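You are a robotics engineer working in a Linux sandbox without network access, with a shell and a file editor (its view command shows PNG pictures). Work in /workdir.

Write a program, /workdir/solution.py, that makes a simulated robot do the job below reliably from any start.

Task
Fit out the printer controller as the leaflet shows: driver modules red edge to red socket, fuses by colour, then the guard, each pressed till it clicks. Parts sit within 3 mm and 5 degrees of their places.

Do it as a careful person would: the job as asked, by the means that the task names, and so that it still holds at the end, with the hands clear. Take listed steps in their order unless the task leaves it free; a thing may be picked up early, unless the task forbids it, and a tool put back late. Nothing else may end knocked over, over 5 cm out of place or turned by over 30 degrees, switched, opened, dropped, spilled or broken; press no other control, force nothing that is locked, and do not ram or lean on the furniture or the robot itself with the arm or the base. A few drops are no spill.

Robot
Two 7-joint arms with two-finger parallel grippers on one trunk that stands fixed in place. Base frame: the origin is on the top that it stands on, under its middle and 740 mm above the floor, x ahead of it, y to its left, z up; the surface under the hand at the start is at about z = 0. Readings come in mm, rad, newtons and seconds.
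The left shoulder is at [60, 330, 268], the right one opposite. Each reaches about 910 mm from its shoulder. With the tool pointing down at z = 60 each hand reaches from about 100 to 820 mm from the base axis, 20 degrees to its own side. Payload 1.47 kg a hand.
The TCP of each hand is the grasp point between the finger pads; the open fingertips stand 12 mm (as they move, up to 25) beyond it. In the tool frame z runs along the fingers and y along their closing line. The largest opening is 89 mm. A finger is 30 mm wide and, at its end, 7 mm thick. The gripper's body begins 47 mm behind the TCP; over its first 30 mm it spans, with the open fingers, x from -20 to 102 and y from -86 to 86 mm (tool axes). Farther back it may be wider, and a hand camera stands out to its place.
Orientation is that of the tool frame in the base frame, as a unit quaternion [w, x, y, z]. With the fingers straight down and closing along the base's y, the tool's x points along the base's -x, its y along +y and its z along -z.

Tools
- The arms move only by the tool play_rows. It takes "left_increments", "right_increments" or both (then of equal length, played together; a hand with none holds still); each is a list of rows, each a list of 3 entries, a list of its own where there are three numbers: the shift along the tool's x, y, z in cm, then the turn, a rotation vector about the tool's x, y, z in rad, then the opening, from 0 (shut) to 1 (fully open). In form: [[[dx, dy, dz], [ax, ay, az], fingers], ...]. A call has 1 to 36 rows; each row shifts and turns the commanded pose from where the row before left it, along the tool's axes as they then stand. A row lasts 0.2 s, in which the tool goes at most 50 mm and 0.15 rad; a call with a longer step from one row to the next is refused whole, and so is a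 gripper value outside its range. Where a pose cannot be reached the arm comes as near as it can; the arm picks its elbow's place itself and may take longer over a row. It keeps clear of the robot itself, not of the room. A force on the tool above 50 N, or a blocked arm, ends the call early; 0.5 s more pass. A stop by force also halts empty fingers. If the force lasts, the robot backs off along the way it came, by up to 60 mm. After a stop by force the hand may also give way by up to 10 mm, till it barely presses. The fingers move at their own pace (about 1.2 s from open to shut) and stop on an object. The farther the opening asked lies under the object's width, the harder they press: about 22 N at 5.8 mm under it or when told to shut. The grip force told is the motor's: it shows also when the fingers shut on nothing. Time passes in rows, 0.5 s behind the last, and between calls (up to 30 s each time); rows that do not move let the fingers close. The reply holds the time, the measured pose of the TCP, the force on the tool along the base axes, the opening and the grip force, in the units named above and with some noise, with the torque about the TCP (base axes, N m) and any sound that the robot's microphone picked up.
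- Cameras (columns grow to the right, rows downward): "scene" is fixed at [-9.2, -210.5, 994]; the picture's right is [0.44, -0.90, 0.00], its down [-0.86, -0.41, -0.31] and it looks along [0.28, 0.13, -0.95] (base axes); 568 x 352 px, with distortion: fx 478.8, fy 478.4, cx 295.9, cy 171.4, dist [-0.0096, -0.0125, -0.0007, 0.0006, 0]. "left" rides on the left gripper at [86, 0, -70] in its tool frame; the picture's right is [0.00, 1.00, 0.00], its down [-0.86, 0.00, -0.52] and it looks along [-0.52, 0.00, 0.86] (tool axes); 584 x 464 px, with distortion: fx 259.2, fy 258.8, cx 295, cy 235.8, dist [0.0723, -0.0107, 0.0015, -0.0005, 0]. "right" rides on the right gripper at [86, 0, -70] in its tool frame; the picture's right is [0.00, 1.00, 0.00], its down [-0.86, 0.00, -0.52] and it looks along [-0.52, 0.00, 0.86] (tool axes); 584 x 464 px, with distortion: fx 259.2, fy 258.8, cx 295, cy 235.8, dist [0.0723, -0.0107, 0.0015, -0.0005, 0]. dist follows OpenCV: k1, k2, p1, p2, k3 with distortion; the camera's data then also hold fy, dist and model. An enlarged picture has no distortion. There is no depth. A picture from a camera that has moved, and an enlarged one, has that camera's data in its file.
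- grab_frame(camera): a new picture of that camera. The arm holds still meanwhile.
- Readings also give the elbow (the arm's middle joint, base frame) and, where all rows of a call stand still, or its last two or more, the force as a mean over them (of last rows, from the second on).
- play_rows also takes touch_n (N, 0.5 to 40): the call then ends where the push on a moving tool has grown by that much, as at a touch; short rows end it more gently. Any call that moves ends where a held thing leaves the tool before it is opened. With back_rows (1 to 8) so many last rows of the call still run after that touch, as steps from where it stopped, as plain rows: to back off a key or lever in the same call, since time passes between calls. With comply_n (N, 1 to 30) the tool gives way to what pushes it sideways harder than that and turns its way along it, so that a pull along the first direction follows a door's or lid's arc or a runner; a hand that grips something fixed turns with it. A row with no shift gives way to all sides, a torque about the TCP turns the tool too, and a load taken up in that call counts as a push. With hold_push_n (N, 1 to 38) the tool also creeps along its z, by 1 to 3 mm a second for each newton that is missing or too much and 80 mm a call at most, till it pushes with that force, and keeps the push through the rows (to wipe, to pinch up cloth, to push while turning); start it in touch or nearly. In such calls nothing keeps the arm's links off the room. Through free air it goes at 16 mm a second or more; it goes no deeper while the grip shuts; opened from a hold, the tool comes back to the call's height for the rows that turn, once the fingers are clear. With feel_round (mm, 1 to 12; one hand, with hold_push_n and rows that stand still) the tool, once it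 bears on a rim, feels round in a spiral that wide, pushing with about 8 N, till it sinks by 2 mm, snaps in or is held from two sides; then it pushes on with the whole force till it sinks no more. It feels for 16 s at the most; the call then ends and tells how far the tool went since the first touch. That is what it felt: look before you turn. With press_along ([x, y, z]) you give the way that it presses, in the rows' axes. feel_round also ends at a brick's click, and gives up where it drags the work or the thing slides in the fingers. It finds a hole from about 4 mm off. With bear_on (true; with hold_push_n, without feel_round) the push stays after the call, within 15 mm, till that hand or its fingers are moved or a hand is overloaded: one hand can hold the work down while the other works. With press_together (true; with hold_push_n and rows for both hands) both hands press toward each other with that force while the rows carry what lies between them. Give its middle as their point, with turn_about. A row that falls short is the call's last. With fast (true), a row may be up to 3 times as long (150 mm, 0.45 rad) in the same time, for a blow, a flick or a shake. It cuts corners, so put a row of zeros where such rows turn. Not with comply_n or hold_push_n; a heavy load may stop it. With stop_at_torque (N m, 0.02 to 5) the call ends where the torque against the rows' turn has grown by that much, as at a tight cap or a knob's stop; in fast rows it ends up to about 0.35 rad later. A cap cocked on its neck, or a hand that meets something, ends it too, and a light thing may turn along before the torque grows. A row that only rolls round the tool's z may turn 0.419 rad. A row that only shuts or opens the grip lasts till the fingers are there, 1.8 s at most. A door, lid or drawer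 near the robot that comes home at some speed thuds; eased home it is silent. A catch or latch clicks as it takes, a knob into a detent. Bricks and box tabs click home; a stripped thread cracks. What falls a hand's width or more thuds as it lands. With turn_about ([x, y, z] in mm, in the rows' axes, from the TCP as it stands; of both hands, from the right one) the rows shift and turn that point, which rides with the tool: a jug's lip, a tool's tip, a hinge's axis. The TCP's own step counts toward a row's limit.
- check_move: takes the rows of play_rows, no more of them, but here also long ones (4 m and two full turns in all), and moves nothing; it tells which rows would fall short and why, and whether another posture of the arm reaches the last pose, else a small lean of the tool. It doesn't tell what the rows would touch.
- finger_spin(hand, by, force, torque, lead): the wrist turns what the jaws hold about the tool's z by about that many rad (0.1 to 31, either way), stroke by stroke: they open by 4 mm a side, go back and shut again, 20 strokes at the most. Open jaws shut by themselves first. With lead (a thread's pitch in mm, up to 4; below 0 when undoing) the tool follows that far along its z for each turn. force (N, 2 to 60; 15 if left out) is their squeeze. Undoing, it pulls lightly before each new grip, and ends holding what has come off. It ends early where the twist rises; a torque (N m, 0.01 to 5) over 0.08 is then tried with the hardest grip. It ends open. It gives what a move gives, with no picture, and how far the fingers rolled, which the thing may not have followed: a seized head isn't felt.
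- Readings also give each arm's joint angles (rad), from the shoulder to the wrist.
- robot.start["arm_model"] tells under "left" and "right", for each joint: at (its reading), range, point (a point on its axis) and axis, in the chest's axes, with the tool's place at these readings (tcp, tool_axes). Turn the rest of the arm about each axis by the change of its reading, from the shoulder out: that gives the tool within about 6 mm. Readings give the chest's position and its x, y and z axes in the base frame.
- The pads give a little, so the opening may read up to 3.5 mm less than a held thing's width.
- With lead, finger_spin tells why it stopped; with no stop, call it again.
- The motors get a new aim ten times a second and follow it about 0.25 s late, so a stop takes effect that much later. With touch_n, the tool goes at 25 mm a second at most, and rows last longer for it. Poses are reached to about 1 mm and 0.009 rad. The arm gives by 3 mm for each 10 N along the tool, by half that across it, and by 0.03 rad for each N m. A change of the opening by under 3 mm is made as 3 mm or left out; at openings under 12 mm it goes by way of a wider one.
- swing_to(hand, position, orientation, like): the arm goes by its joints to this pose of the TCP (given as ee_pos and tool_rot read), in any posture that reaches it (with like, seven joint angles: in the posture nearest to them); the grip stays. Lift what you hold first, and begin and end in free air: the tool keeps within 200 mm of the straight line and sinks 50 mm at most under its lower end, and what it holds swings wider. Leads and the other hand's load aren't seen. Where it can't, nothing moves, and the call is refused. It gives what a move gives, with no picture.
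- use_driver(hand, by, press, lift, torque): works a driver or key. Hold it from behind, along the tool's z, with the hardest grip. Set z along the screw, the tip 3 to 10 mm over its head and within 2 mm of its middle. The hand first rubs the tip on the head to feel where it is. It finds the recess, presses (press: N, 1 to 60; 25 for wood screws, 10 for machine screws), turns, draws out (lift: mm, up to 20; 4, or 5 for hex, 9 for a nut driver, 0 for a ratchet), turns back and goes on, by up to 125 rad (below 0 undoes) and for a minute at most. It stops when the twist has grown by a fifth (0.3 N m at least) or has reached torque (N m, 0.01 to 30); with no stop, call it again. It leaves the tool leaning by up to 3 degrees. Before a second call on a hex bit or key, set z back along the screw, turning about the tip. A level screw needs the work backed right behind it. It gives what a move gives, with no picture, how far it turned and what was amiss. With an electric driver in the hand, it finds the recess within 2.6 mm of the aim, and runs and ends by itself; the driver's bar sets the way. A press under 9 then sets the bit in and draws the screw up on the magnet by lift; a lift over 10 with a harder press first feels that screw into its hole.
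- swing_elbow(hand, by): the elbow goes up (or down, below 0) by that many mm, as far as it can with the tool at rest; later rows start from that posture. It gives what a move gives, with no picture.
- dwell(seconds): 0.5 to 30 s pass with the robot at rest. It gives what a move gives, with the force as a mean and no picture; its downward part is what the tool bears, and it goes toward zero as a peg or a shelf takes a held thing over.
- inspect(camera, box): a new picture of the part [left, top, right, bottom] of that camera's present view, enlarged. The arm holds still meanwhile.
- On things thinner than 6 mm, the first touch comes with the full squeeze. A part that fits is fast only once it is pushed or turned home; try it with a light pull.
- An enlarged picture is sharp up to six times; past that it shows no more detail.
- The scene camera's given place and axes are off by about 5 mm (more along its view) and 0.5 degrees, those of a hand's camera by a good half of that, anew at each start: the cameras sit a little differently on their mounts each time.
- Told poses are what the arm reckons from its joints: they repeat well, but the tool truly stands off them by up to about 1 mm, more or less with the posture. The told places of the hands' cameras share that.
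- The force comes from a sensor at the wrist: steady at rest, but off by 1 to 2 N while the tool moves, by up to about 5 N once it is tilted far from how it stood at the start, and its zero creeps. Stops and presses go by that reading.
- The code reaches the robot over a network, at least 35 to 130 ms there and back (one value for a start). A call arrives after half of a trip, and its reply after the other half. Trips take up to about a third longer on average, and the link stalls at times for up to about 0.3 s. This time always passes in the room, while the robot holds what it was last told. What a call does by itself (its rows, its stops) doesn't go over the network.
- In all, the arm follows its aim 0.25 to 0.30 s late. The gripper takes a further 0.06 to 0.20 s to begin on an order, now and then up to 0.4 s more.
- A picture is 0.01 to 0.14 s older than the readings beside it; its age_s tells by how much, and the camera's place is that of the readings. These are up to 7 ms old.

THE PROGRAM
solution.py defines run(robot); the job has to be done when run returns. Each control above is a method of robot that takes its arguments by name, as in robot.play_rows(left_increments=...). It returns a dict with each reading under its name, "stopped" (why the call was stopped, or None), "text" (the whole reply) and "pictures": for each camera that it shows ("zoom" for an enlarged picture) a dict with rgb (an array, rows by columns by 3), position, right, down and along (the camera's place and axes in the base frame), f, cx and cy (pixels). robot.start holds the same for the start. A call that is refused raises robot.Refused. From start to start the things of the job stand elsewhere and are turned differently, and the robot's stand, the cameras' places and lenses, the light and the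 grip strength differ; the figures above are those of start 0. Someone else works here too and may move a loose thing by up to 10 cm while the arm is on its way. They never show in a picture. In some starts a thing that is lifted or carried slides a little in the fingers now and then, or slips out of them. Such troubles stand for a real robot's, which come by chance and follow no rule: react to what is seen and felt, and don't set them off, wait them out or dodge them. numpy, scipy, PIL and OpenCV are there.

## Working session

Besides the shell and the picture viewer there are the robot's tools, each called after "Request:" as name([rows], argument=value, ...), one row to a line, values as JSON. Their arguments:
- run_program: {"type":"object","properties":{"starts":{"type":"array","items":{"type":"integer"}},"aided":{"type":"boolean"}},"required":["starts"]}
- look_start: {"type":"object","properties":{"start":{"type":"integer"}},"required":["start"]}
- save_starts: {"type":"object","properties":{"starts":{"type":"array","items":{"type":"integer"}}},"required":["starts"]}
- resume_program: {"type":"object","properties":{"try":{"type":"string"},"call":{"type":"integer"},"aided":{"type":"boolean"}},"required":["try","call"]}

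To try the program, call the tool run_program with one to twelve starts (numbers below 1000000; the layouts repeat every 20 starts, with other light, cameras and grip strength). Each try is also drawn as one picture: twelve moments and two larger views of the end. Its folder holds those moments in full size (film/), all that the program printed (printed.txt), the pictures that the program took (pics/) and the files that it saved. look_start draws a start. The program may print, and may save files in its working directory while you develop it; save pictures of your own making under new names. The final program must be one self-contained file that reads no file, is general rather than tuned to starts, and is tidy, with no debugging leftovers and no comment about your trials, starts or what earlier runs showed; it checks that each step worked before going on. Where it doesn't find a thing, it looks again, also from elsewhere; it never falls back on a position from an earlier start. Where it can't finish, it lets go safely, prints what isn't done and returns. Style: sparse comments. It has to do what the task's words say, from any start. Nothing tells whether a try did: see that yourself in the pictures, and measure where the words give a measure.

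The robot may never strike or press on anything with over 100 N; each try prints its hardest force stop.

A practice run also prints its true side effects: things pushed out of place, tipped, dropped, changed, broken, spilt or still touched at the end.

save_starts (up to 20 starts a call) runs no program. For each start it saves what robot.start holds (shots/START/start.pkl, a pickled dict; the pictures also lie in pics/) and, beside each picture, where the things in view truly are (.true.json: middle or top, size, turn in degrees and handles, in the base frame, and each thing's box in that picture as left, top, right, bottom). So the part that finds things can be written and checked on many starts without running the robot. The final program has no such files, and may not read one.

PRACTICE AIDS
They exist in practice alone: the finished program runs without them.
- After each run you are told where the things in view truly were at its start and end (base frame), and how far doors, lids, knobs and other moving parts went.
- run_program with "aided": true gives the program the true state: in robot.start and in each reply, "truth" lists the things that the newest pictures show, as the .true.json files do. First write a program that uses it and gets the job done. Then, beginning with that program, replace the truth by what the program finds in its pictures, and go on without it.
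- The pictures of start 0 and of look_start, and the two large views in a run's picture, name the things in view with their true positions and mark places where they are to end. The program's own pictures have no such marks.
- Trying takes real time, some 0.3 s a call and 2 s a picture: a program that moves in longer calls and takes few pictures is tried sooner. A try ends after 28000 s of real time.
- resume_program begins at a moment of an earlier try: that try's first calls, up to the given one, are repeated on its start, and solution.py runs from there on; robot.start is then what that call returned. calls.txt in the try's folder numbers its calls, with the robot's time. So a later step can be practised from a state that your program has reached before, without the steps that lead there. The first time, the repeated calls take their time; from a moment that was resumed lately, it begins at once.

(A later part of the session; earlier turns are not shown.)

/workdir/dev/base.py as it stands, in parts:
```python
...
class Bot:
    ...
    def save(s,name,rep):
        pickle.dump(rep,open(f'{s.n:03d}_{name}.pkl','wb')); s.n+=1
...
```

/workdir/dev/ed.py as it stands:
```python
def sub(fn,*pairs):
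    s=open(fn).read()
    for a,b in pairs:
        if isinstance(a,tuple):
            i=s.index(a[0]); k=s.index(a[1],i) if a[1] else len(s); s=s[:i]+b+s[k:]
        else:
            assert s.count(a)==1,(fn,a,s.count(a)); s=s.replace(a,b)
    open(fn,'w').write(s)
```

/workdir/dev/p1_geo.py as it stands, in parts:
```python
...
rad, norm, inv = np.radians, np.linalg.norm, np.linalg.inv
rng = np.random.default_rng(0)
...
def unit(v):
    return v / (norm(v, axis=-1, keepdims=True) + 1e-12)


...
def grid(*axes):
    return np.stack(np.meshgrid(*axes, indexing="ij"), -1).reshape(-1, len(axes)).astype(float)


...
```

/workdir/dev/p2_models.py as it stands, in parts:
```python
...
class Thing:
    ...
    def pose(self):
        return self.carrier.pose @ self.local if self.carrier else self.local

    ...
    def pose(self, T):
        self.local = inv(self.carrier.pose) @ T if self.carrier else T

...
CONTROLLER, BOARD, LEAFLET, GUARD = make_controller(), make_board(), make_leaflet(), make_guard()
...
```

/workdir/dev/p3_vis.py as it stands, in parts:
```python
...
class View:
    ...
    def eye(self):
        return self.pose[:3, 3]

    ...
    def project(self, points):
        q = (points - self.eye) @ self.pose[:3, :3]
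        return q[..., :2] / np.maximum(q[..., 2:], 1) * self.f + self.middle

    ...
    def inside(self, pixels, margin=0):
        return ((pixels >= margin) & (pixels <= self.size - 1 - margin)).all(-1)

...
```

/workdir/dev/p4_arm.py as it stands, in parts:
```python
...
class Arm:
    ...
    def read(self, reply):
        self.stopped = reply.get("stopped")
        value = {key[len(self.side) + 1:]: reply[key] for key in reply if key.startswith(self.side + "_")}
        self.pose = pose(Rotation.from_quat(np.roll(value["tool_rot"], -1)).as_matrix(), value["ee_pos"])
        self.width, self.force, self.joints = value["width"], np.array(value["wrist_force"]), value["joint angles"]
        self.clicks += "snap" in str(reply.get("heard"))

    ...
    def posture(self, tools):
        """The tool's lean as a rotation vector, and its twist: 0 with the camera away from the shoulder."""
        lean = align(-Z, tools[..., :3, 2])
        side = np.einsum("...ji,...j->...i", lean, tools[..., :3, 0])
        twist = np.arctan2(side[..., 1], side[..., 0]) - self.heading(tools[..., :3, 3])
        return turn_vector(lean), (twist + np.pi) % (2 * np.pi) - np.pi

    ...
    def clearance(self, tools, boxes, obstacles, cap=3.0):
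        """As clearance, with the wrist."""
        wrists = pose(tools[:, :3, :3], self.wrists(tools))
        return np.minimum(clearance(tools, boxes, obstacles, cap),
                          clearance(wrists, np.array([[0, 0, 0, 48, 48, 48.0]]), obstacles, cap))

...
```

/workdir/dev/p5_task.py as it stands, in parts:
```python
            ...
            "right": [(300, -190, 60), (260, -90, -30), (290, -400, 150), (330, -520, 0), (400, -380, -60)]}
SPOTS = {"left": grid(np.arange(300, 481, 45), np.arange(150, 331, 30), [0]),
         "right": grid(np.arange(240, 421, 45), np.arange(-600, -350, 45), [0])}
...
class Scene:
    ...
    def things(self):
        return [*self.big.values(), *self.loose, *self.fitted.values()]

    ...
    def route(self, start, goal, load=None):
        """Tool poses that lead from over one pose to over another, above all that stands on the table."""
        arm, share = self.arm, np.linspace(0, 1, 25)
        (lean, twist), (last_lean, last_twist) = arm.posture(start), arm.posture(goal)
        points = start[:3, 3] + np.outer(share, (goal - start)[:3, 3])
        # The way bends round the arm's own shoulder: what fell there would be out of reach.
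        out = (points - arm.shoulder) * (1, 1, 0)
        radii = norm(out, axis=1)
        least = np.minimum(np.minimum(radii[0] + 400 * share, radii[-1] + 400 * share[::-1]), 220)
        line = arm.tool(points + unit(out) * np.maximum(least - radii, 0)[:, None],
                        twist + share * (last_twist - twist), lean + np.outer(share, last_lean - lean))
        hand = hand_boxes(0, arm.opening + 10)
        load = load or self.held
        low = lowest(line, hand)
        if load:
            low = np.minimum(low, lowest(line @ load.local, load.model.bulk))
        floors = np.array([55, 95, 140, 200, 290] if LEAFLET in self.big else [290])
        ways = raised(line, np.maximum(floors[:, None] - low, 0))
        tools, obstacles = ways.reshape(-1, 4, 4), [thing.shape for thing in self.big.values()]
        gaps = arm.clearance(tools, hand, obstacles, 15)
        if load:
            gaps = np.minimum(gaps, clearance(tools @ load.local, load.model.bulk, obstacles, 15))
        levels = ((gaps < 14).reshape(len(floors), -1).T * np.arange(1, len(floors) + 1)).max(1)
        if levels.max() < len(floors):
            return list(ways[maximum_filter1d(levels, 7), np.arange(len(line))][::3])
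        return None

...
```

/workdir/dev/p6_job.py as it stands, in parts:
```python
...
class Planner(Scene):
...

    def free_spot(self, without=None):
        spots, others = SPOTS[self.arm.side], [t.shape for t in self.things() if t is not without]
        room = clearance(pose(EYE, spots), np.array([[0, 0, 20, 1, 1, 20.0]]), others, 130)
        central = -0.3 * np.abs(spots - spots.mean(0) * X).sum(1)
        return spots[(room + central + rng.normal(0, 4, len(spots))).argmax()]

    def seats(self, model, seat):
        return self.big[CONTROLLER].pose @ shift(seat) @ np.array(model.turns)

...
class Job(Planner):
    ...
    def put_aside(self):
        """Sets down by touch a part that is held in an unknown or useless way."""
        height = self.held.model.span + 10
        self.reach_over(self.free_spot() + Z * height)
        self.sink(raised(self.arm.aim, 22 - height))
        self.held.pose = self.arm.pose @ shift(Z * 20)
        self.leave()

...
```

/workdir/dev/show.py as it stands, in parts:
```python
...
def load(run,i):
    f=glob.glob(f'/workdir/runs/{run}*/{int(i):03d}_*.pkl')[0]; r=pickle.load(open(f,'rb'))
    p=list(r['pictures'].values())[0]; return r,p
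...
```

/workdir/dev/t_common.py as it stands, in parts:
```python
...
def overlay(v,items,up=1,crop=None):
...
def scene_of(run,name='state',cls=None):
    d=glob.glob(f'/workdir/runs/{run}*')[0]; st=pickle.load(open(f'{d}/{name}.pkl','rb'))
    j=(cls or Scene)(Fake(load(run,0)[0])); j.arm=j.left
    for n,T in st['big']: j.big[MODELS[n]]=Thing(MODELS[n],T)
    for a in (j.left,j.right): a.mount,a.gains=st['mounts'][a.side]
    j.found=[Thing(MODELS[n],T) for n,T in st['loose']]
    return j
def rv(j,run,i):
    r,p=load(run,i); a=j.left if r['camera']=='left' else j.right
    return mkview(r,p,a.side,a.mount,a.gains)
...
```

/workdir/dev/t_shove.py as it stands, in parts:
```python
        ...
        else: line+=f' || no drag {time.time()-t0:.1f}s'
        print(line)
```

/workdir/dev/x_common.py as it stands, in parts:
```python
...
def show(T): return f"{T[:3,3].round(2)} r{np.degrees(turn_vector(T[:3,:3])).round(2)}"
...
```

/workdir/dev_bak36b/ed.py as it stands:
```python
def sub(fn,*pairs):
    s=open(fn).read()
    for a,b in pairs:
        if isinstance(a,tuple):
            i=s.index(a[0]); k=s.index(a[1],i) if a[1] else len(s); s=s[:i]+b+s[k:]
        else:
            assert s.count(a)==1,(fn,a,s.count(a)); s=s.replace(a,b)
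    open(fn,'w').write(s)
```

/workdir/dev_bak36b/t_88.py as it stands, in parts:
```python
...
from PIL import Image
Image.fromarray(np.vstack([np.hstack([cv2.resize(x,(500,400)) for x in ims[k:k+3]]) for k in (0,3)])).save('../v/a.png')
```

```bash
cd /workdir/dev; sed -e 's/ el=[0-9]*//' ../runs/039_start117/log.txt | cut -c1-330 | head -40; echo; grep -n "TROUBLE\|< plan" ../runs/039_start115/log.txt | cut -c1-200 | head -20
```

```text
> use z#0
[2] r 25  t=5.7 p=[229.0, -660.1, 339.4] w=88.9/0 F=[-0.3, 0.1, -0.1] q=[-0.1, -0.5, -0.7, 2.1, -0.4, 1.5, -1.2]  
[3] r 0 {'hand': 'right', 'position': [237.39069198947476, -650.0719904474697, 361.72172332487247], 'like': [0.08960000000000003, -0.6648000000000001, -0.7856, 2.0267999999999997, -0.47319999999999995, 1.5932000000000002, -1.1736], 'orientation': [0.015397598058709215, 0.9590222839040141, 0.2829099001339347, -0.00107766217252800
[4] r 0 {'hand': 'right', 'position': [244.46763154710249, -647.4890018712799, 373.4397400033713], 'like': [0.29220000000000007, -0.7886, -0.8291999999999999, 1.9876, -0.5924, 1.6874, -1.1202], 'orientation': [0.025080843469461316, 0.9462394688825402, 0.3224922407649834, 0.0007572754641299945]} t=8.0 p=[243.9, -647.6, 373.6] w=8
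[5] r 0 {'hand': 'right', 'position': [254.93200952975457, -650.9660028721587, 373.7848895045099], 'like': [0.49480000000000013, -0.9124, -0.8728, 1.9484, -0.7116, 1.7816, -1.0668], 'orientation': [0.025822317822076436, 0.9341798659416676, 0.3558493533070652, 0.003524730124022245]} t=9.0 p=[255.3, -651.0, 374.2] w=88.9/0 F=[-0.1
[6] r 0 {'hand': 'right', 'position': [272.26584717684096, -657.4047490786153, 362.26667909523024], 'like': [0.6974000000000001, -1.0362, -0.9164, 1.9092, -0.8308, 1.8758, -1.0134], 'orientation': [0.016847800325538124, 0.9228077968038739, 0.38487230181362153, 0.003902957706077785]} t=10.1 p=[272.1, -657.1, 362.1] w=88.9/0 F=[-0
[7] r 0 {'hand': 'right', 'position': [298.2838918280968, -662.2425340033251, 339.01554672133824], 'like': [0.9, -1.16, -0.96, 1.87, -0.95, 1.97, -0.96], 'orientation': [-0.0013025223509534444, 0.9114683768686063, 0.4113642442755468, -0.0017776207812239691]} t=11.1 p=[297.8, -662.6, 339.4] w=88.9/0 F=[-0.3, 0.0, -0.1] q=[0.9, -1
< use 8s 
> calibrate z#0
[8] check: ["row 4, 5, 6, 7 (row 4: the arm would meet the robot's body; short by 41.0 mm and 0.698 rad; another posture of the arm reaches the last pose)"]
[9] check: ["row 5, 6, 7, 8, 9, 10 (row 5: the arm would meet the robot's body; short by 6.0 mm and 0.157 rad; another posture of the arm reaches the last pose)"]
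[10] check: ["row 5, 6, 7, 8, 9, 10 (row 5: the arm would meet the robot's body; short by 60.0 mm and 0.506 rad; another posture of the arm reaches the last pose)"]
[11] check: ["row 4, 5, 6, 7, 8, 9, 10 (row 4: the arm would meet the robot's body; short by 4.0 mm and 0.07 rad; another posture of the arm reaches the last pose)"]
[12] check: ["row 7, 8, 9, 10 (row 7: the arm would meet the robot's body; short by 11.0 mm and 0.087 rad; another posture of the arm reaches the last pose)"]
[13] check: ["row 4, 5, 6, 7, 8 (row 4: the arm would meet the robot's body; short by 14.0 mm and 0.314 rad; another posture of the arm reaches the last pose)"]
!!! TROUBLE in calibrate: the controller is not to be seen z#-1
> recover z#0
[14] l 4  t=13.2 p=[408.6, 343.9, 268.1] w=88.9/0 F=[0.1, 0.2, -0.3] q=[1.2, -0.8, -0.9, 2.3, -0.6, 1.5, -2.6]  
< recover 1s 
> use z#0
< use 0s 
> calibrate z#0
[15] check: ["row 4, 5, 6, 7 (row 4: the arm would meet the robot's body; short by 41.0 mm and 0.698 rad; another posture of the arm reaches the last pose)"]
[16] check: ["row 5, 6, 7, 8, 9, 10 (row 5: the arm would meet the robot's body; short by 6.0 mm and 0.157 rad; another posture of the arm reaches the last pose)"]
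[17] check: ["row 5, 6, 7, 8, 9, 10 (row 5: the arm would meet the robot's body; short by 60.0 mm and 0.506 rad; another posture of the arm reaches the last pose)"]
[18] check: ["row 4, 5, 6, 7, 8, 9, 10 (row 4: the arm would meet the robot's body; short by 4.0 mm and 0.07 rad; another posture of the arm reaches the last pose)"]
[19] check: ["row 7, 8, 9, 10 (row 7: the arm would meet the robot's body; short by 11.0 mm and 0.087 rad; another posture of the arm reaches the last pose)"]
[20] check: ["row 4, 5, 6, 7, 8 (row 4: the arm would meet the robot's body; short by 14.0 mm and 0.314 rad; another posture of the arm reaches the last pose)"]
!!! TROUBLE in calibrate: the controller is not to be seen z#-1
> recover z#0
[21] l 4  t=15.2 p=[408.6, 343.9, 268.1] w=88.9/0 F=[0.0, 0.2, -0.2] q=[1.2, -0.8, -0.9, 2.3, -0.6, 1.5, -2.6]  
< recover 1s 
> use z#0
< use 0s 
> calibrate z#0
[22] check: ["row 4, 5, 6, 7 (row 4: the arm would meet the robot's body; short by 41.0 mm and 0.698 rad; another posture of the arm reaches the last pose)"]
[23] check: ["row 5, 6, 7, 8, 9, 10 (row 5: the arm would meet the robot's body; short by 6.0 mm and 0.157 rad; another posture of the arm reaches the last pose)"]
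[24] check: ["row 5, 6, 7, 8, 9, 10 (row 5: the arm would meet the robot's body; short by 60.0 mm and 0.506 rad; another posture of the arm reaches the last pose)"]
[25] check: ["row 4, 5, 6, 7, 8, 9, 10 (row 4: the arm would meet the robot's body; short by 4.0 mm and 0.07 rad; another posture of the arm reaches the last pose)"]
[26] check: ["row 7, 8, 9, 10 (row 7: the arm would meet the robot's body; short by 11.0 mm and 0.087 rad; another posture of the arm reaches the last pose)"]

54:< plan 2s blue module at [255.  45.  27.] tilt 3 -> seat axis 1 w 15.0 open 24.0 lean 3 twist -34 hold at [ 0.   0.  21.5] phi 0
126:< plan 18s blue module at [245. -72.   9.] tilt 101 -> lay axis 2 w 23.0 open 32.0 lean 18 twist -20 hold at [ 0.   0.  26.7] phi 90
165:< plan 4s blue module at [385. 202.   9.] tilt 102 -> stand axis 0 w 15.3 open 24.3 lean 42 twist -101 hold at [-5.   0.  29.7] phi 60
204:< plan 2s blue module at [435. 151.  17.] tilt 1 -> seat axis 1 w 15.0 open 24.0 lean 6 twist 125 hold at [ 0.   0.  22.2] phi 5
221:!!! TROUBLE in deliver: the left arm was stopped: stopped in row 8 (left hand): the held thing left the tool; the commanded pose is now the measured one z#38
256:< plan 6s NONE
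262:!!! TROUBLE in drag: the blue module is no longer where it was z#49
296:< plan 4s NONE
314:< plan 14s blue module at [191. -77.   6.] tilt 179 -> lay axis 1 w 20.4 open 29.4 lean 5 twist 5 hold at [ 9.   0.  22.2] phi 175
356:< plan 3s blue module at [390. 240.   7.] tilt 97 -> stand axis 1 w 15.0 open 24.0 lean 57 twist -91 hold at [-9.   0.  27.5] phi 40
395:< plan 1s blue module at [390. 210.  17.] tilt 0 -> seat axis 1 w 15.0 open 24.0 lean 5 twist -124 hold at [ 0.   0.  22.2] phi 5
506:!!! TROUBLE in is_home: the blue module is not in its seat z#126
551:!!! TROUBLE in is_home: the blue module is not in its seat z#173
596:!!! TROUBLE in is_home: the blue module is not in its seat z#221
641:!!! TROUBLE in is_home: the blue module is not in its seat z#270
686:!!! TROUBLE in is_home: the blue module is not in its seat z#320
731:!!! TROUBLE in is_home: the blue module is not in its seat z#369
784:!!! TROUBLE in is_home: the blue module is not in its seat z#417
829:!!! TROUBLE in is_home: the blue module is not in its seat z#464
874:!!! TROUBLE in is_home: the blue module is not in its seat z#512
```

View /workdir/runs/039_start115/film.png

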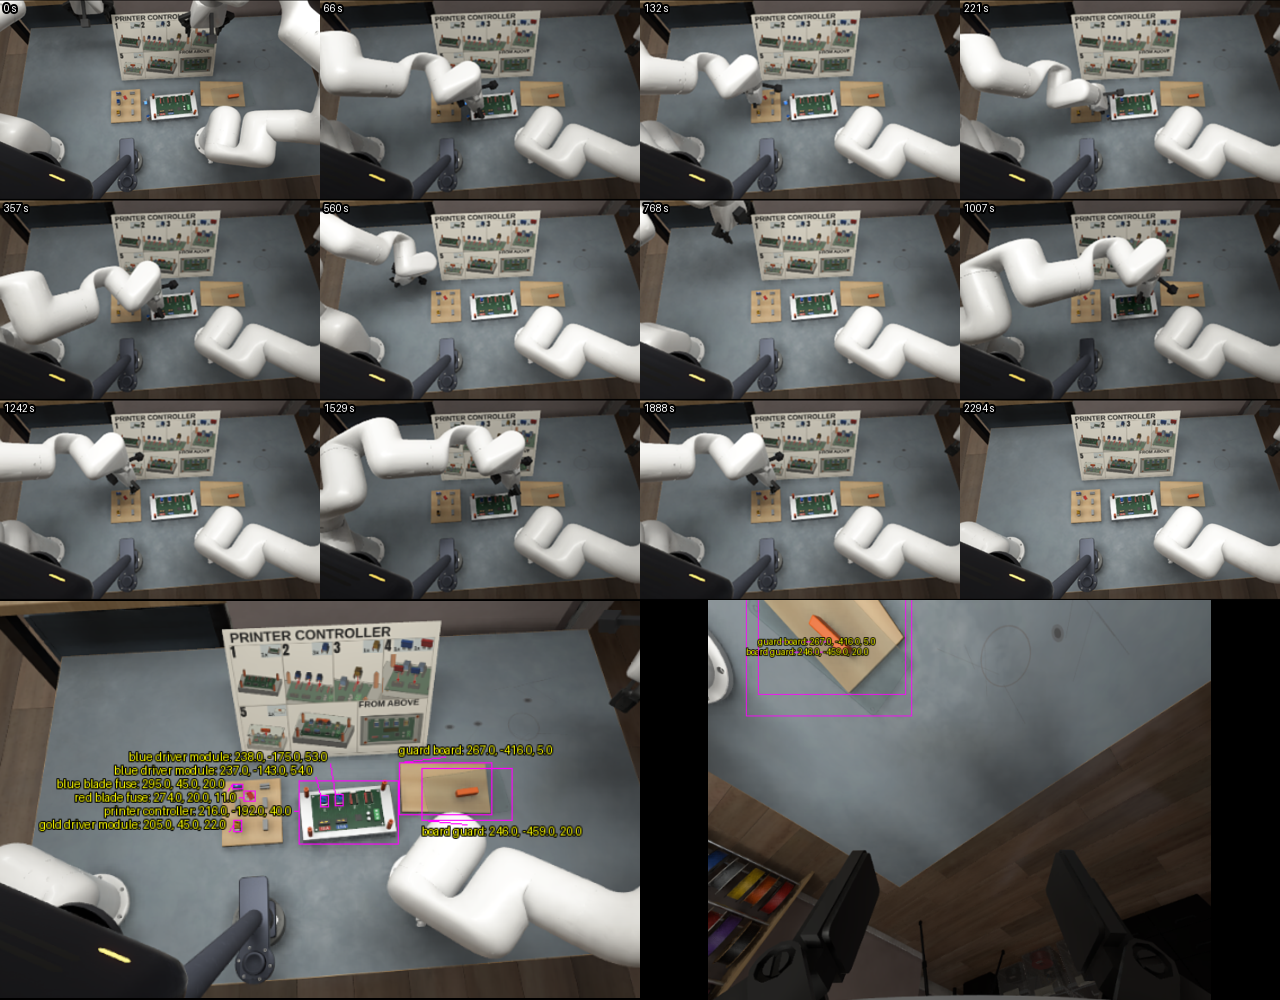

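```bash
cd /workdir/dev; sed -n 204,256p ../runs/039_start115/log.txt | sed -e 's/ el=[0-9]* q=\[[^]]*\]//' | cut -c1-150 | grep -v "^\[.*check" | head -24; python3 - <<'EOF'
import pickle,glob,collections,numpy as np,re
c=collections.Counter()
for f in sorted(glob.glob('/workdir/runs/039_start115/*_zoom.pkl'))[30:330]:
    for t in pickle.load(open(f,'rb'))['truth']:
        if t['name']=='blue driver module': c[tuple(t['centre'])]+=1
print(c)
rows=[]
for f in glob.glob('/workdir/shots/*/start.pkl')+glob.glob('/workdir/runs/00[56]_*/start.pkl'):
    r=pickle.load(open(f,'rb')); rows.append(r['left_ee_pos']+r['right_ee_pos']+r['left_tool_rot']+r['right_tool_rot']+[r['left_joint angles'][6],r['right_joint angles'][6]])
rows=np.array(rows); np.set_printoptions(suppress=True,linewidth=200); print(len(rows)); print(rows.min(0)); print(rows.max(0)); print(np.sort(rows[:,1]).round()); print(np.sort(rows[:,4]).round())
EOF
ls ../runs/039_start117/pics | head; cat ../runs/039_start117/calls.txt | head -3
```

```text
< plan 2s blue module at [435. 151.  17.] tilt 1 -> seat axis 1 w 15.0 open 24.0 lean 6 twist 125 hold at [ 0.   0.  22.2] phi 5
> pick z#37
[164] l 19  t=312.8 p=[434.5, 149.2, 82.6] w=23.6/0 F=[0.3, 0.0, 0.0]  
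[165] l 6 {'touch_n': 5} t=314.6 p=[434.7, 149.4, 64.4] w=23.6/0 F=[-0.1, 0.1, 0.3]  
   track blue module 0.93 d=[-0.   -0.25  0.14] 1.3deg zoom#37
[167] l 6 {'touch_n': 4} t=316.5 p=[435.2, 149.0, 49.8] w=23.6/0 F=[0.1, -0.1, 0.4]  
[168] l 13 {'touch_n': 3.5} t=319.7 p=[435.1, 149.1, 38.4] w=23.6/0 F=[0.0, -0.1, 0.5]  
[169] l 4  t=321.5 p=[435.1, 149.1, 38.4] w=14.8/23 F=[0.2, -0.4, 0.4]  
[170] l 7  t=323.5 p=[435.1, 149.1, 63.8] w=14.8/23 F=[-0.1, -0.2, -0.1]  
[171] l 5  t=325.1 p=[434.6, 149.8, 83.8] w=14.8/24 F=[0.4, -0.2, 0.3]  
> check_held z#38
   track blue module 0.93 d=[ 0.09  0.02 -0.01] 0.1deg zoom#38
< check_held 1s G [ 0.   0.  21.8] turned 0.0
< pick 11s 
< take 13s 
> deliver z#39
[175] l 31  t=327.4 p=[404.1, 99.5, 180.1] w=5.7/0 F=[0.1, -0.3, 0.6] stopped in row 8 (left hand): the held thing left the tool; the commanded pose i
!!! TROUBLE in deliver: the left arm was stopped: stopped in row 8 (left hand): the held thing left the tool; the commanded pose is now the measured o
> recover z#39
[176] l 4  t=329.0 p=[404.0, 99.4, 180.0] w=10.6/0 F=[0.0, 0.1, 0.2]  
< recover 1s 
> use z#39
< use 0s 
> take z#39
Counter({(237.0, -143.0, 54.0): 300, (396.0, -36.0, 10.0): 291, (238.0, -175.0, 53.0): 253, (176.0, -82.0, 10.0): 31, (388.0, 206.0, 10.0): 3, (435.0, 151.0, 12.0): 3, (191.0, -77.0, 12.0): 3, (389.0, 235.0, 7.0): 3, (390.0, 210.0, 12.0): 3, (389.0, 205.0, 55.0): 1, (435.0, 151.0, 39.0): 1, (435.0, 152.0, 57.0): 1, (191.0, -77.0, 56.0): 1, (390.0, 244.0, 40.0): 1, (388.0, 235.0, 53.0): 1, (390.0, 210.0, 41.0): 1, (390.0, 211.0, 57.0): 1, (237.0, -175.0, 81.0): 1, (238.0, -176.0, 63.0): 1})
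40
[ 340.8    -50.     229.9    236.7   -689.1    250.6     -0.002   -0.003    1.      -0.002    0.      -0.002    1.      -0.001   -2.904   -2.625]
[518.5   295.2   360.5   459.5   -66.8   360.3     0.001   0.001   1.      0.002   0.002   0.001   1.      0.001  -2.279   2.731]
[-50. -30. -20.   5.   8.  27.  33.  55.  67.  71.  73.  80.  83.  85.  88.  90.  91.  98.  98. 116. 144. 155. 166. 175. 177. 188. 192. 198. 200. 202. 210. 212. 220. 233. 257. 261. 273. 281. 291.
 295.]
[-689. -689. -517. -484. -477. -446. -418. -387. -387. -362. -280. -276. -268. -267. -259. -256. -223. -214. -196. -184. -184. -183. -178. -176. -175. -172. -156. -132. -130. -117. -108. -100.  -98.
  -93.  -92.  -90.  -83.  -73.  -72.  -67.]
000_left.json
000_left.png
000_right.json
000_right.png
000_scene.json
000_scene.png
1 0.1 s check_move
2 5.7 s play_rows
3 6.7 s swing_to
```

```bash
cd /workdir/dev; cat > t_115.py <<'EOF'
from t_common import *
run='039_start115'; j=scene_of(run,'plan37',Job); P=np.array([396.,-36,10]); ims=[]
print(show(j.big[LEAFLET].pose))
for i in range(39,126):
    r,p=load(run,i); v=rv(j,run,i); q=v.project(P); sc=v.f/norm(P-v.eye)
    if v.inside(q,20) and len(ims)<12 and (i<46 or i>80):
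        h=int(45*sc); M=np.array([[150/h,0,150-q[0]*150/h],[0,150/h,150-q[1]*150/h]])
        im=cv2.warpAffine(overlay(v,[]),M,(300,300),flags=cv2.INTER_CUBIC); cv2.putText(im,f'{i} {v.eye.round()}',(3,14),0,0.45,(255,255,0)); ims.append(im)
from PIL import Image
ims+=[0*ims[0]]*(12-len(ims))
Image.fromarray(np.vstack([np.hstack(ims[k:k+4]) for k in (0,4,8)])).save('../v/a.png')
EOF
python3 t_115.py; sed -n 226,256p ../runs/039_start115/log.txt | sed -e 's/ el=[0-9]* q=\[[^]]*\]//' | cut -c1-130
```

```text
[ 364.48 -177.18    0.  ] r[ 48.94 -49.54 -80.53]
< use 0s 
> take z#39
> survey z#39
[178] l 35  t=336.7 p=[270.0, 0.6, 330.1] w=10.6/0 F=[-0.1, 0.0, 0.1]  
   locate controller 0.77 95 [ 217. -191.   39.] zoom#40
   locate leaflet 0.95 73 [ 366. -177.    0.] zoom#40
   locate board 0.73 111 [240.  15.   9.] zoom#40
[183] l 11  t=349.0 p=[158.6, -86.1, 123.7] w=88.9/0 F=[0.0, -0.1, 0.3]  
[186] l 19  t=353.6 p=[194.4, -103.0, 123.4] w=88.9/0 F=[0.0, 0.1, 0.3]  
   find blue module 2 [184. -78.  16.] 0.90 122 tilt 101 zoom#43
   find gold module 2 [168. -78.  14.] 0.17 -4 tilt 152 zoom#43
   find red fuse 2 [172. -76.  16.] 0.07 -23 tilt 117 zoom#43
   find blue fuse 2 [184. -78.  16.] 0.22 81 tilt 87 zoom#43
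[189] l 19  t=361.8 p=[252.4, 4.4, 130.8] w=88.9/0 F=[-0.1, 0.0, 0.2]  
[192] l 9  t=364.4 p=[253.2, 4.6, 399.3] w=88.9/0 F=[0.0, 0.1, 0.4]  
[193] l 0 {'hand': 'left', 'position': [364.23365074781736, 272.8284528868203, 329.31290394184646], 'like': [0.5488, -0.3372000000
[194] l 0 {'hand': 'left', 'position': [335.3871625781847, 329.91766294840033, 390.21942865083776], 'like': [0.0, -0.6, 0.0, 2.1, 
[196] l 19  t=373.6 p=[291.3, -1.1, 131.9] w=88.9/0 F=[-0.1, -0.1, 0.4]  
   find blue module 2 [293.  35.  30.] 0.20 32 tilt 94 zoom#45
   find red fuse 2 [275.  17.  14.] 0.94 161 tilt 87 zoom#45
   find blue fuse 2 [293.  35.  30.] 0.27 64 tilt 111 zoom#45
[199] l 19  t=381.2 p=[182.3, 36.1, 142.8] w=88.9/0 F=[-0.1, 0.1, 0.2]  
[202] l 19  t=385.7 p=[220.6, 26.0, 142.4] w=88.9/0 F=[-0.3, 0.2, 0.5]  
   find gold module 2 [202.  47.  23.] 0.91 43 tilt 0 zoom#47
[205] l 19  t=391.6 p=[273.5, 31.1, 141.4] w=88.9/0 F=[-0.4, 0.5, 0.2]  
[208] l 19  t=396.2 p=[314.4, 28.6, 141.8] w=88.9/0 F=[-0.4, 0.1, 0.2]  
   find blue module 2 [295.  43.  23.] 0.10 -16 tilt 70 zoom#49
   find blue fuse 2 [295.  43.  23.] 0.89 112 tilt 2 zoom#49
< survey 64s 
> plan z#50
< plan 6s NONE
```

View /workdir/v/a.png

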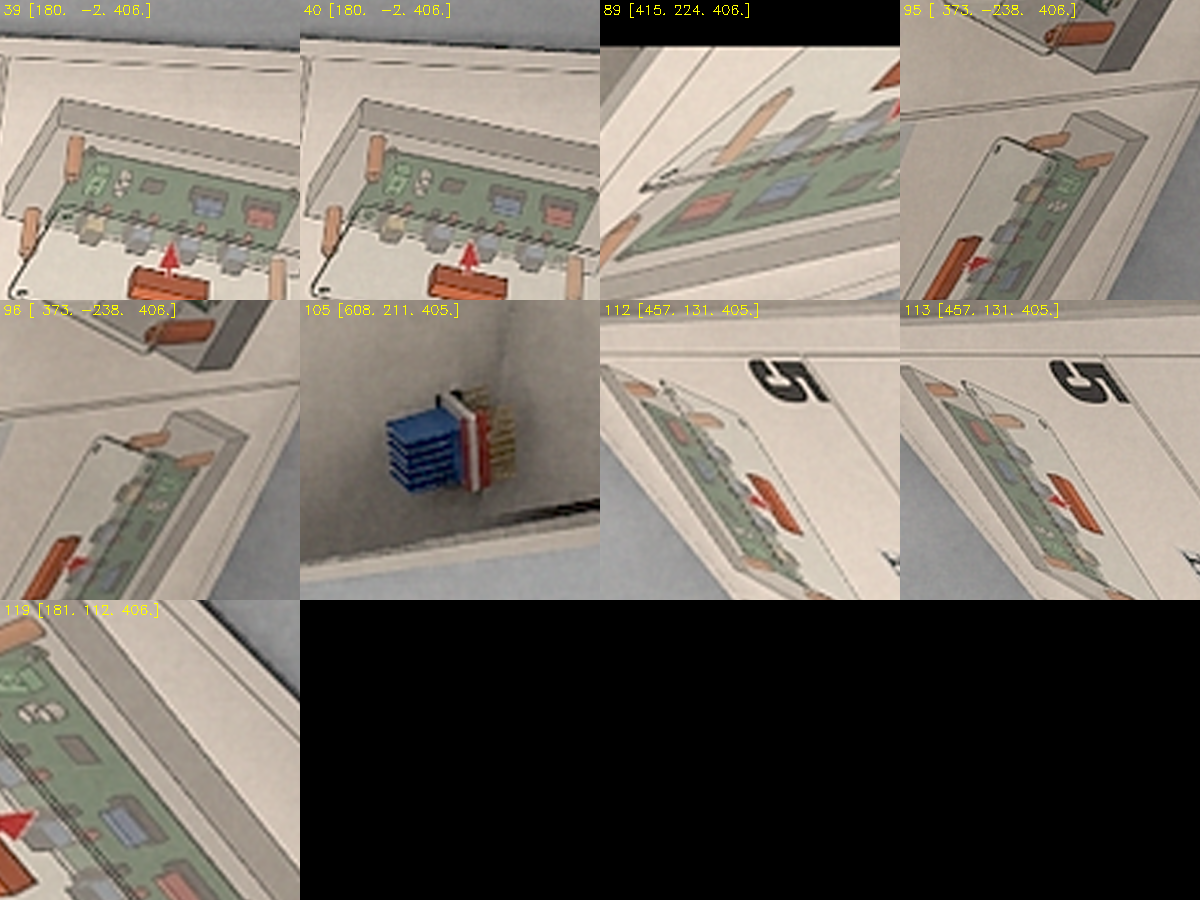

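```bash
cd /workdir/dev; cat > t_risk.py <<'EOF'
from t_common import *
D=np.array([68,45,47,45,48,134,29,84,123,80,84,152,119,175,42,4,36,43,175,180,165,94,93,186,42,88,185,180,140,79,135.])
g=np.random.default_rng(0); n=6000; d=g.choice(D,n)*g.uniform(.85,1.15,n); a=g.uniform(0,2*np.pi,n); F=np.c_[d*np.cos(a),d*np.sin(a)]
def risk(j,p,edge):
    L=j.big[LEAFLET].pose; u=L[:2,0]; v=unit(L[:2,1]); o=L[:2,3]; e=p+F
    pu,pv=(p-o)@u,(p-o)@v; eu,ev=(e-o)@u,(e-o)@v
    t=np.clip((-210-pu)/(eu-pu+1e-9),0,1); cv=pv+t*(ev-pv)
    behind=(pu<-210)&(eu>-205)&(cv>8)&(cv<300)
    return np.array([behind.mean(),(e[:,1]>edge).mean(),(norm(e-(60,330),axis=1)<150).mean()])
def total(j,p):
    c=j.big[CONTROLLER].pose[:2,3]
    return np.mean([risk(j,p+(c-p)*s,e) for s in (0,0,0,0.15,0.3) for e in (495,540,570,570,690)],0)
def chooser(xs,ys,cap,extra,wy=0.3):
    spots=grid(xs,ys,[0]); B=np.array([[0,0,20,1,1,20.]])
    def f(j):
        room=clearance(pose(EYE,spots),B,[t.shape for t in j.things()],cap)
        room=np.minimum(room,clearance(pose(EYE,spots),B,[j.big[LEAFLET].shape],400)-extra)
        return spots[(room-(np.abs(spots-spots.mean(0)*X)*(0.3,wy,0)).sum(1)).argmax()][:2]
    return f
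R={'old':chooser(np.arange(300,481,45),np.arange(150,421,45),170,0),'now':chooser(np.arange(300,481,45),np.arange(150,331,30),130,0),
 'x360':chooser([330,360,390],np.arange(180,331,30),130,0),'x360+70':chooser([330,360,390],np.arange(180,331,30),130,70),
 'x360/100':chooser([330,360,390],np.arange(210,331,30),100,0),'x360/100+70':chooser([330,360,390],np.arange(210,331,30),100,70),
 'x375':chooser([345,375,405],np.arange(240,331,30),100,70)}
seen={}; out=collections.defaultdict(list)
for dd in sorted(glob.glob('/workdir/runs/03[469]_*')+glob.glob('/workdir/runs/029_*')):
    run=os.path.basename(dd); lay=int(run.split('start')[1])%20; ps=glob.glob(dd+'/plan*.pkl')
    if lay in seen or not ps: continue
    seen[lay]=1; j=scene_of(run,os.path.basename(min(ps,key=lambda f:int(f.split('plan')[-1][:-4])))[:-4],Job); j.loose=j.found
    line=f'{lay:2d}'
    for k,f in R.items():
        p=f(j); r=total(j,p); out[k].append(r); line+=f' {p.astype(int).tolist()} {100*r.sum():.1f}'
    S=grid(np.arange(300,481,15),np.arange(150,391,15)); rs=[total(j,p).sum() for p in S]
    print(line,'best',S[np.argmin(rs)],round(100*min(rs),1))
for k,v in out.items(): print(k,(100*np.mean(v,0)).round(1),round(100*np.mean(v,0).sum(),1))
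EOF
time python3 t_risk.py
```

```text
 0 [390, 240] 0.7 [390, 210] 0.7 [360, 210] 1.1 [360, 210] 1.1 [360, 210] 1.1 [360, 210] 1.1 [375, 240] 1.0 best [420. 300.] 0.2
 1 [390, 330] 3.0 [390, 270] 4.4 [360, 270] 4.7 [360, 330] 4.7 [360, 240] 5.3 [360, 300] 4.4 [375, 300] 3.7 best [435. 345.] 2.4
 4 [390, 285] 0.8 [390, 210] 0.2 [360, 240] 1.5 [360, 240] 1.5 [360, 210] 1.0 [360, 210] 1.0 [375, 240] 0.8 best [435. 285.] 0.0
 5 [390, 330] 2.1 [390, 270] 2.3 [360, 270] 3.4 [360, 270] 3.4 [360, 240] 3.4 [360, 240] 3.4 [375, 240] 3.1 best [450. 330.] 1.1
 7 [390, 240] 0.5 [390, 210] 0.4 [360, 210] 1.1 [360, 210] 1.1 [360, 210] 1.1 [360, 210] 1.1 [375, 240] 1.0 best [435. 285.] 0.1
 8 [390, 240] 0.7 [390, 210] 0.7 [360, 210] 1.1 [360, 270] 1.9 [360, 210] 1.1 [360, 240] 1.5 [375, 240] 1.0 best [420. 300.] 0.5
10 [390, 240] 1.7 [390, 210] 2.5 [360, 210] 2.4 [360, 240] 2.5 [360, 210] 2.4 [360, 210] 2.4 [375, 240] 2.0 best [450. 315.] 0.8
11 [390, 195] 0.1 [390, 180] 0.1 [360, 180] 0.4 [360, 180] 0.4 [360, 210] 0.8 [360, 210] 0.8 [375, 240] 0.7 best [420. 255.] 0.0
16 [390, 375] 2.7 [390, 330] 1.6 [360, 330] 3.6 [360, 330] 3.6 [360, 300] 3.0 [360, 300] 3.0 [375, 300] 2.1 best [435. 315.] 0.6
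17 [390, 375] 2.9 [435, 210] 6.2 [360, 330] 3.8 [360, 330] 3.8 [360, 300] 3.3 [360, 300] 3.3 [375, 300] 2.4 best [435. 330.] 1.2
18 [390, 375] 2.4 [390, 330] 1.5 [360, 330] 3.4 [360, 330] 3.4 [360, 300] 2.9 [360, 300] 2.9 [375, 300] 2.0 best [435. 330.] 0.7
19 [390, 375] 2.9 [390, 330] 2.2 [390, 330] 2.2 [390, 330] 2.2 [360, 330] 3.8 [360, 330] 3.8 [375, 300] 2.7 best [345. 150.] 1.5
 2 [390, 375] 2.5 [480, 150] 3.0 [360, 330] 3.4 [360, 330] 3.4 [360, 300] 2.8 [360, 300] 2.8 [375, 300] 1.8 best [435. 285.] 0.0
 3 [390, 285] 0.7 [390, 240] 0.5 [360, 240] 1.5 [360, 240] 1.5 [360, 210] 1.1 [360, 210] 1.1 [375, 240] 0.9 best [420. 300.] 0.1
 6 [390, 240] 1.2 [390, 210] 1.6 [360, 210] 1.9 [360, 210] 1.9 [360, 210] 1.9 [360, 210] 1.9 [375, 240] 1.6 best [435. 315.] 0.5
 9 [390, 375] 2.6 [390, 330] 1.6 [360, 330] 3.4 [360, 330] 3.4 [360, 300] 2.9 [360, 300] 2.9 [375, 300] 2.0 best [360. 150.] 0.5
12 [390, 420] 5.4 [390, 330] 2.7 [330, 330] 6.4 [330, 210] 2.5 [330, 330] 6.4 [330, 210] 2.5 [345, 240] 2.5 best [375. 150.] 0.0
13 [390, 285] 0.8 [390, 210] 0.6 [360, 240] 1.5 [360, 240] 1.5 [360, 210] 1.1 [360, 210] 1.1 [375, 240] 0.9 best [420. 300.] 0.2
14 [390, 375] 2.7 [390, 330] 1.7 [360, 330] 3.5 [360, 330] 3.5 [360, 300] 3.0 [360, 300] 3.0 [375, 300] 2.1 best [420. 315.] 1.0
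15 [390, 240] 1.5 [390, 210] 2.0 [360, 210] 2.0 [360, 240] 2.2 [360, 210] 2.0 [360, 210] 2.0 [375, 240] 1.8 best [435. 315.] 0.7
old [0.4 0.7 0.8] 1.9
now [1.3 0.1 0.5] 1.8
x360 [0.5 0.1 2. ] 2.6
x360+70 [0.3 0.1 2. ] 2.5
x360/100 [0.6 0.  1.9] 2.5
x360/100+70 [0.5 0.  1.8] 2.3
x375 [0.5 0.  1.3] 1.8
real	0m33.089s
user	0m33.115s
sys	0m0.101s
```

```bash
cd /workdir/dev; python3 - <<'EOF'
s=open('t_risk.py').read()
a=s.index('def chooser'); b=s.index('seen={}')
s=s[:a]+'''def chooser(xs,ys,cap,extra,w=0.3):
    spots=grid(xs,ys,[0]); B=np.array([[0,0,20,1,1,20.]])
    def f(j):
        room=clearance(pose(EYE,spots),B,[t.shape for t in j.things()],cap)
        room=np.minimum(room,clearance(pose(EYE,spots),B,[j.big[LEAFLET].shape],400)-extra)
        return spots[(room-w*norm(spots-spots.mean(0),axis=1)).argmax()][:2]
    return f
A=np.arange
R={'a':chooser(A(350,471,30),A(240,361,30),110,0),'b':chooser(A(350,471,30),A(240,361,30),110,70),'c':chooser(A(350,471,30),A(240,361,30),130,0),
 'd':chooser(A(345,466,30),A(230,351,30),120,0,0.5),'e':chooser(A(345,466,30),A(230,351,30),120,40,0.5),'f':chooser(A(360,481,30),A(240,361,30),120,0)}
'''+s[b:]
s=s.replace("    S=grid(np.arange(300,481,15),np.arange(150,391,15)); rs=[total(j,p).sum() for p in S]\n    print(line,'best',S[np.argmin(rs)],round(100*min(rs),1))","    print(line)")
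open('t_risk2.py','w').write(s)
EOF
python3 t_risk2.py
```

```text
 0 [410, 300] 0.2 [410, 300] 0.2 [410, 300] 0.2 [405, 290] 0.3 [405, 290] 0.3 [420, 300] 0.2
 1 [410, 300] 3.2 [410, 300] 3.2 [410, 300] 3.2 [405, 290] 3.6 [405, 290] 3.6 [420, 300] 3.3
 4 [410, 300] 0.2 [410, 300] 0.2 [410, 300] 0.2 [405, 290] 0.3 [405, 290] 0.3 [420, 300] 0.1
 5 [410, 300] 1.5 [410, 300] 1.5 [410, 300] 1.5 [405, 290] 1.7 [405, 290] 1.7 [420, 300] 1.4
 7 [410, 300] 0.3 [410, 300] 0.3 [410, 300] 0.3 [405, 290] 0.3 [405, 290] 0.3 [420, 300] 0.1
 8 [410, 300] 0.5 [410, 300] 0.5 [410, 300] 0.5 [405, 290] 0.6 [405, 290] 0.6 [420, 300] 0.5
10 [410, 300] 0.9 [410, 300] 0.9 [410, 300] 0.9 [405, 290] 1.1 [405, 290] 1.1 [420, 300] 0.9
11 [410, 300] 0.2 [410, 300] 0.2 [410, 300] 0.2 [405, 290] 0.2 [405, 290] 0.2 [420, 300] 0.1
16 [410, 300] 0.8 [410, 300] 0.8 [410, 330] 0.9 [405, 320] 0.9 [405, 320] 0.9 [420, 300] 0.7
17 [410, 300] 1.3 [410, 300] 1.3 [410, 330] 1.3 [405, 290] 1.5 [405, 290] 1.5 [420, 300] 1.3
18 [410, 300] 0.8 [410, 300] 0.8 [410, 330] 0.8 [405, 290] 1.0 [405, 290] 1.0 [420, 300] 0.8
19 [410, 300] 2.2 [410, 300] 2.2 [410, 330] 1.7 [405, 320] 1.8 [405, 320] 1.8 [420, 330] 1.6
 2 [410, 300] 0.3 [410, 300] 0.3 [410, 330] 0.6 [405, 290] 0.3 [405, 290] 0.3 [420, 300] 0.1
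 3 [410, 300] 0.2 [410, 300] 0.2 [410, 300] 0.2 [405, 290] 0.2 [405, 290] 0.2 [420, 300] 0.1
 6 [410, 300] 0.6 [410, 300] 0.6 [410, 300] 0.6 [405, 290] 0.7 [405, 290] 0.7 [420, 300] 0.5
 9 [410, 300] 1.1 [410, 300] 1.1 [410, 330] 1.1 [405, 290] 1.3 [405, 290] 1.3 [420, 300] 1.1
12 [410, 360] 2.9 [410, 360] 2.9 [410, 360] 2.9 [405, 350] 2.9 [405, 350] 2.9 [420, 360] 3.1
13 [410, 300] 0.3 [410, 300] 0.3 [410, 300] 0.3 [405, 290] 0.4 [405, 290] 0.4 [420, 300] 0.2
14 [410, 300] 1.0 [410, 300] 1.0 [410, 330] 1.1 [405, 290] 1.1 [405, 290] 1.1 [420, 300] 1.0
15 [410, 300] 0.8 [410, 300] 0.8 [410, 300] 0.8 [405, 290] 0.9 [405, 290] 0.9 [420, 300] 0.8
a [0.7 0.1 0.2] 1.0
b [0.7 0.1 0.2] 1.0
c [0.5 0.1 0.3] 1.0
d [0.7 0.1 0.3] 1.1
e [0.7 0.1 0.3] 1.1
f [0.7 0.1 0.1] 0.9
```

```bash
cd /workdir/dev; cat > /tmp/e3.py <<'EOF'
from ed import sub
sub('p6_job.py',(('''    def free_spot(self, without=None):
''','''    def seats('''),'''    def free_spot(self, part):
        spots, others = SPOTS[self.arm.side], [t.shape for t in self.things() if t is not part]
        room = clearance(pose(EYE, spots), np.array([[0, 0, 20, 1, 1, 20.0]]), others, part.model.span + 65)
        return spots[(room - 0.3 * norm(spots - spots.mean(0), axis=1) + rng.normal(0, 3, len(spots))).argmax()]

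'''),('self.free_spot() + Z','self.free_spot(self.held) + Z'))
sub('p5_task.py',('''SPOTS = {"left": grid(np.arange(300, 481, 45), np.arange(150, 331, 30), [0]),''',
'''# Where parts are set down: in the middle, one that slips stays clear of the shoulder, the leaflet and the table's edge.
SPOTS = {"left": grid(np.arange(325, 506, 30), np.arange(210, 391, 30), [0]),'''),
('''arm.posture(start), arm.posture(goal)
''','''arm.posture(start), arm.posture(goal)
        if abs(twist) > rad(160):
            # Near half a turn, only the last joint tells which way round the wrist is wound.
            twist = twist % (2 * np.pi) - 2 * np.pi * (arm.sign * arm.joints[6] < 0)
'''))
EOF
PYTHONPATH=. python3 /tmp/e3.py; grep -n "def free_spot" -A8 p6_job.py; awk 'length>120' p*.py; for d in ../runs/039_*; do grep -m1 "^\[2\] r" $d/log.txt | cut -c1-130; done; grep -n "TROUBLE" -B6 ../runs/039_start112/log.txt | cut -c1-250
```

```text
12:    def free_spot(self, part):
13-        spots, others = SPOTS[self.arm.side], [t.shape for t in self.things() if t is not part]
14-        room = clearance(pose(EYE, spots), np.array([[0, 0, 20, 1, 1, 20.0]]), others, part.model.span + 65)
15-        return spots[(room - 0.3 * norm(spots - spots.mean(0), axis=1) + rng.normal(0, 3, len(spots))).argmax()]
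16-
17-    def seats(self, model, seat):
18-        return self.big[CONTROLLER].pose @ shift(seat) @ np.array(model.turns)
19-
20-    def places(self, part, seat, aim):
[2] r 25  t=5.6 p=[230.7, -660.3, 340.9] w=88.9/0 F=[0.0, 0.0, 0.0] el=555 q=[-0.5, -0.4, -0.5, 2.1, -0.2, 1.4, -1.4]  
[2] r 28  t=6.3 p=[230.3, -660.4, 339.0] w=88.8/0 F=[-0.1, 0.4, -0.1] el=503 q=[0.2, -0.8, -0.9, 2.0, -0.6, 1.6, -1.0]  
[2] r 35  t=7.6 p=[230.5, -660.2, 340.2] w=88.8/0 F=[0.1, -0.1, -0.1] el=554 q=[-0.4, -0.4, -0.5, 2.1, -0.2, 1.5, -1.4]  
[2] r 35  t=7.7 p=[229.6, -660.5, 340.2] w=88.8/0 F=[-0.3, 0.3, 0.2] el=558 q=[-0.7, -0.4, -0.3, 2.1, -0.1, 1.4, -1.5]  
[2] r 25  t=5.7 p=[230.0, -660.6, 340.0] w=88.8/0 F=[-0.1, 0.0, -0.3] el=540 q=[-0.1, -0.5, -0.7, 2.1, -0.4, 1.5, -1.2]  
[2] r 26  t=5.9 p=[230.0, -660.0, 339.2] w=88.8/0 F=[0.1, -0.1, 0.0] el=522 q=[0.1, -0.7, -0.8, 2.1, -0.5, 1.6, -1.1]  
[2] r 27  t=6.2 p=[230.1, -660.0, 339.3] w=88.7/0 F=[0.2, 0.2, 0.1] el=504 q=[0.2, -0.8, -0.9, 2.0, -0.6, 1.6, -1.0]  
[2] r 25  t=5.7 p=[229.5, -660.2, 340.5] w=88.8/0 F=[0.0, 0.1, -0.3] el=543 q=[-0.2, -0.5, -0.7, 2.1, -0.3, 1.5, -1.3]  
[2] r 27  t=6.1 p=[229.9, -660.4, 339.5] w=88.9/0 F=[0.2, 0.1, -0.1] el=501 q=[0.2, -0.8, -0.9, 2.0, -0.6, 1.6, -1.0]  
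[2] r 25  t=5.7 p=[229.0, -660.1, 339.4] w=88.9/0 F=[-0.3, 0.1, -0.1] el=539 q=[-0.1, -0.5, -0.7, 2.1, -0.4, 1.5, -1.2]  
[2] r 25  t=5.7 p=[229.6, -659.7, 340.7] w=88.8/0 F=[0.0, 0.0, 0.0] el=527 q=[0.0, -0.6, -0.8, 2.1, -0.4, 1.5, -1.1]  
[2] r 25  t=5.7 p=[230.9, -660.6, 339.7] w=88.7/0 F=[0.3, 0.1, -0.1] el=547 q=[-0.3, -0.5, -0.7, 2.1, -0.3, 1.5, -1.3]  
66-[78] l 6  t=156.2 p=[270.3, 219.2, 40.2] w=23.6/0 F=[-4.2, -1.3, -3.1] el=560 q=[1.0, 0.0, 0.4, 3.1, -1.5, 1.1, 3.1]  
67-[79] l 6  t=158.0 p=[270.4, 219.0, 40.3] w=23.6/0 F=[-3.9, -1.7, -2.8] el=560 q=[1.0, 0.0, 0.4, 3.0, -1.5, 1.1, 3.1]  
68-[80] l 13 {'touch_n': 3.5} t=161.8 p=[271.2, 219.4, 30.0] w=23.6/0 F=[-4.0, -1.3, -2.8] el=535 q=[2.7, 0.4, -1.3, 3.0, -1.3, 0.7, 3.1]  
69-[81] l 4  t=163.6 p=[271.2, 219.4, 30.0] w=14.8/25 F=[-4.1, -1.4, -2.8] el=535 q=[2.7, 0.4, -1.3, 3.0, -1.3, 0.7, 3.1]  
70-[82] l 7  t=165.0 p=[271.5, 218.9, 46.0] w=14.8/24 F=[-3.9, -1.3, -3.1] el=546 q=[3.1, 0.3, -1.6, 3.1, -1.3, 0.8, 3.0]  
71-[83] l 5  t=165.8 p=[271.6, 219.0, 47.1] w=14.8/24 F=[-4.0, -1.6, -3.1] el=546 q=[3.1, 0.3, -1.6, 3.1, -1.3, 0.8, 3.0]  
72:!!! TROUBLE in pick: the left arm was stopped: out of reach z#22
```

Request:
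save_starts(starts=[200,201,202,203,204,205,206,207,208,209,210,211,212,213,214,215,216,217,218,219])

```text
shots/200: start.pkl, pics/000_scene.true.json, pics/000_right.true.json, pics/000_left.true.json
shots/201: start.pkl, pics/000_scene.true.json, pics/000_right.true.json, pics/000_left.true.json
shots/202: start.pkl, pics/000_scene.true.json, pics/000_right.true.json, pics/000_left.true.json
shots/203: start.pkl, pics/000_scene.true.json, pics/000_right.true.json, pics/000_left.true.json
shots/204: start.pkl, pics/000_scene.true.json, pics/000_right.true.json, pics/000_left.true.json
shots/205: start.pkl, pics/000_scene.true.json, pics/000_right.true.json, pics/000_left.true.json
shots/206: start.pkl, pics/000_scene.true.json, pics/000_right.true.json, pics/000_left.true.json
shots/207: start.pkl, pics/000_scene.true.json, pics/000_right.true.json, pics/000_left.true.json
shots/208: start.pkl, pics/000_scene.true.json, pics/000_right.true.json, pics/000_left.true.json
shots/209: start.pkl, pics/000_scene.true.json, pics/000_right.true.json, pics/000_left.true.json
shots/210: start.pkl, pics/000_scene.true.json, pics/000_right.true.json, pics/000_left.true.json
shots/211: start.pkl, pics/000_scene.true.json, pics/000_right.true.json, pics/000_left.true.json
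shots/212: start.pkl, pics/000_scene.true.json, pics/000_right.true.json, pics/000_left.true.json
shots/213: start.pkl, pics/000_scene.true.json, pics/000_right.true.json, pics/000_left.true.json
shots/214: start.pkl, pics/000_scene.true.json, pics/000_right.true.json, pics/000_left.true.json
shots/215: start.pkl, pics/000_scene.true.json, pics/000_right.true.json, pics/000_left.true.json
shots/216: start.pkl, pics/000_scene.true.json, pics/000_right.true.json, pics/000_left.true.json
shots/217: start.pkl, pics/000_scene.true.json, pics/000_right.true.json, pics/000_left.true.json
shots/218: start.pkl, pics/000_scene.true.json, pics/000_right.true.json, pics/000_left.true.json
shots/219: start.pkl, pics/000_scene.true.json, pics/000_right.true.json, pics/000_left.true.json
```

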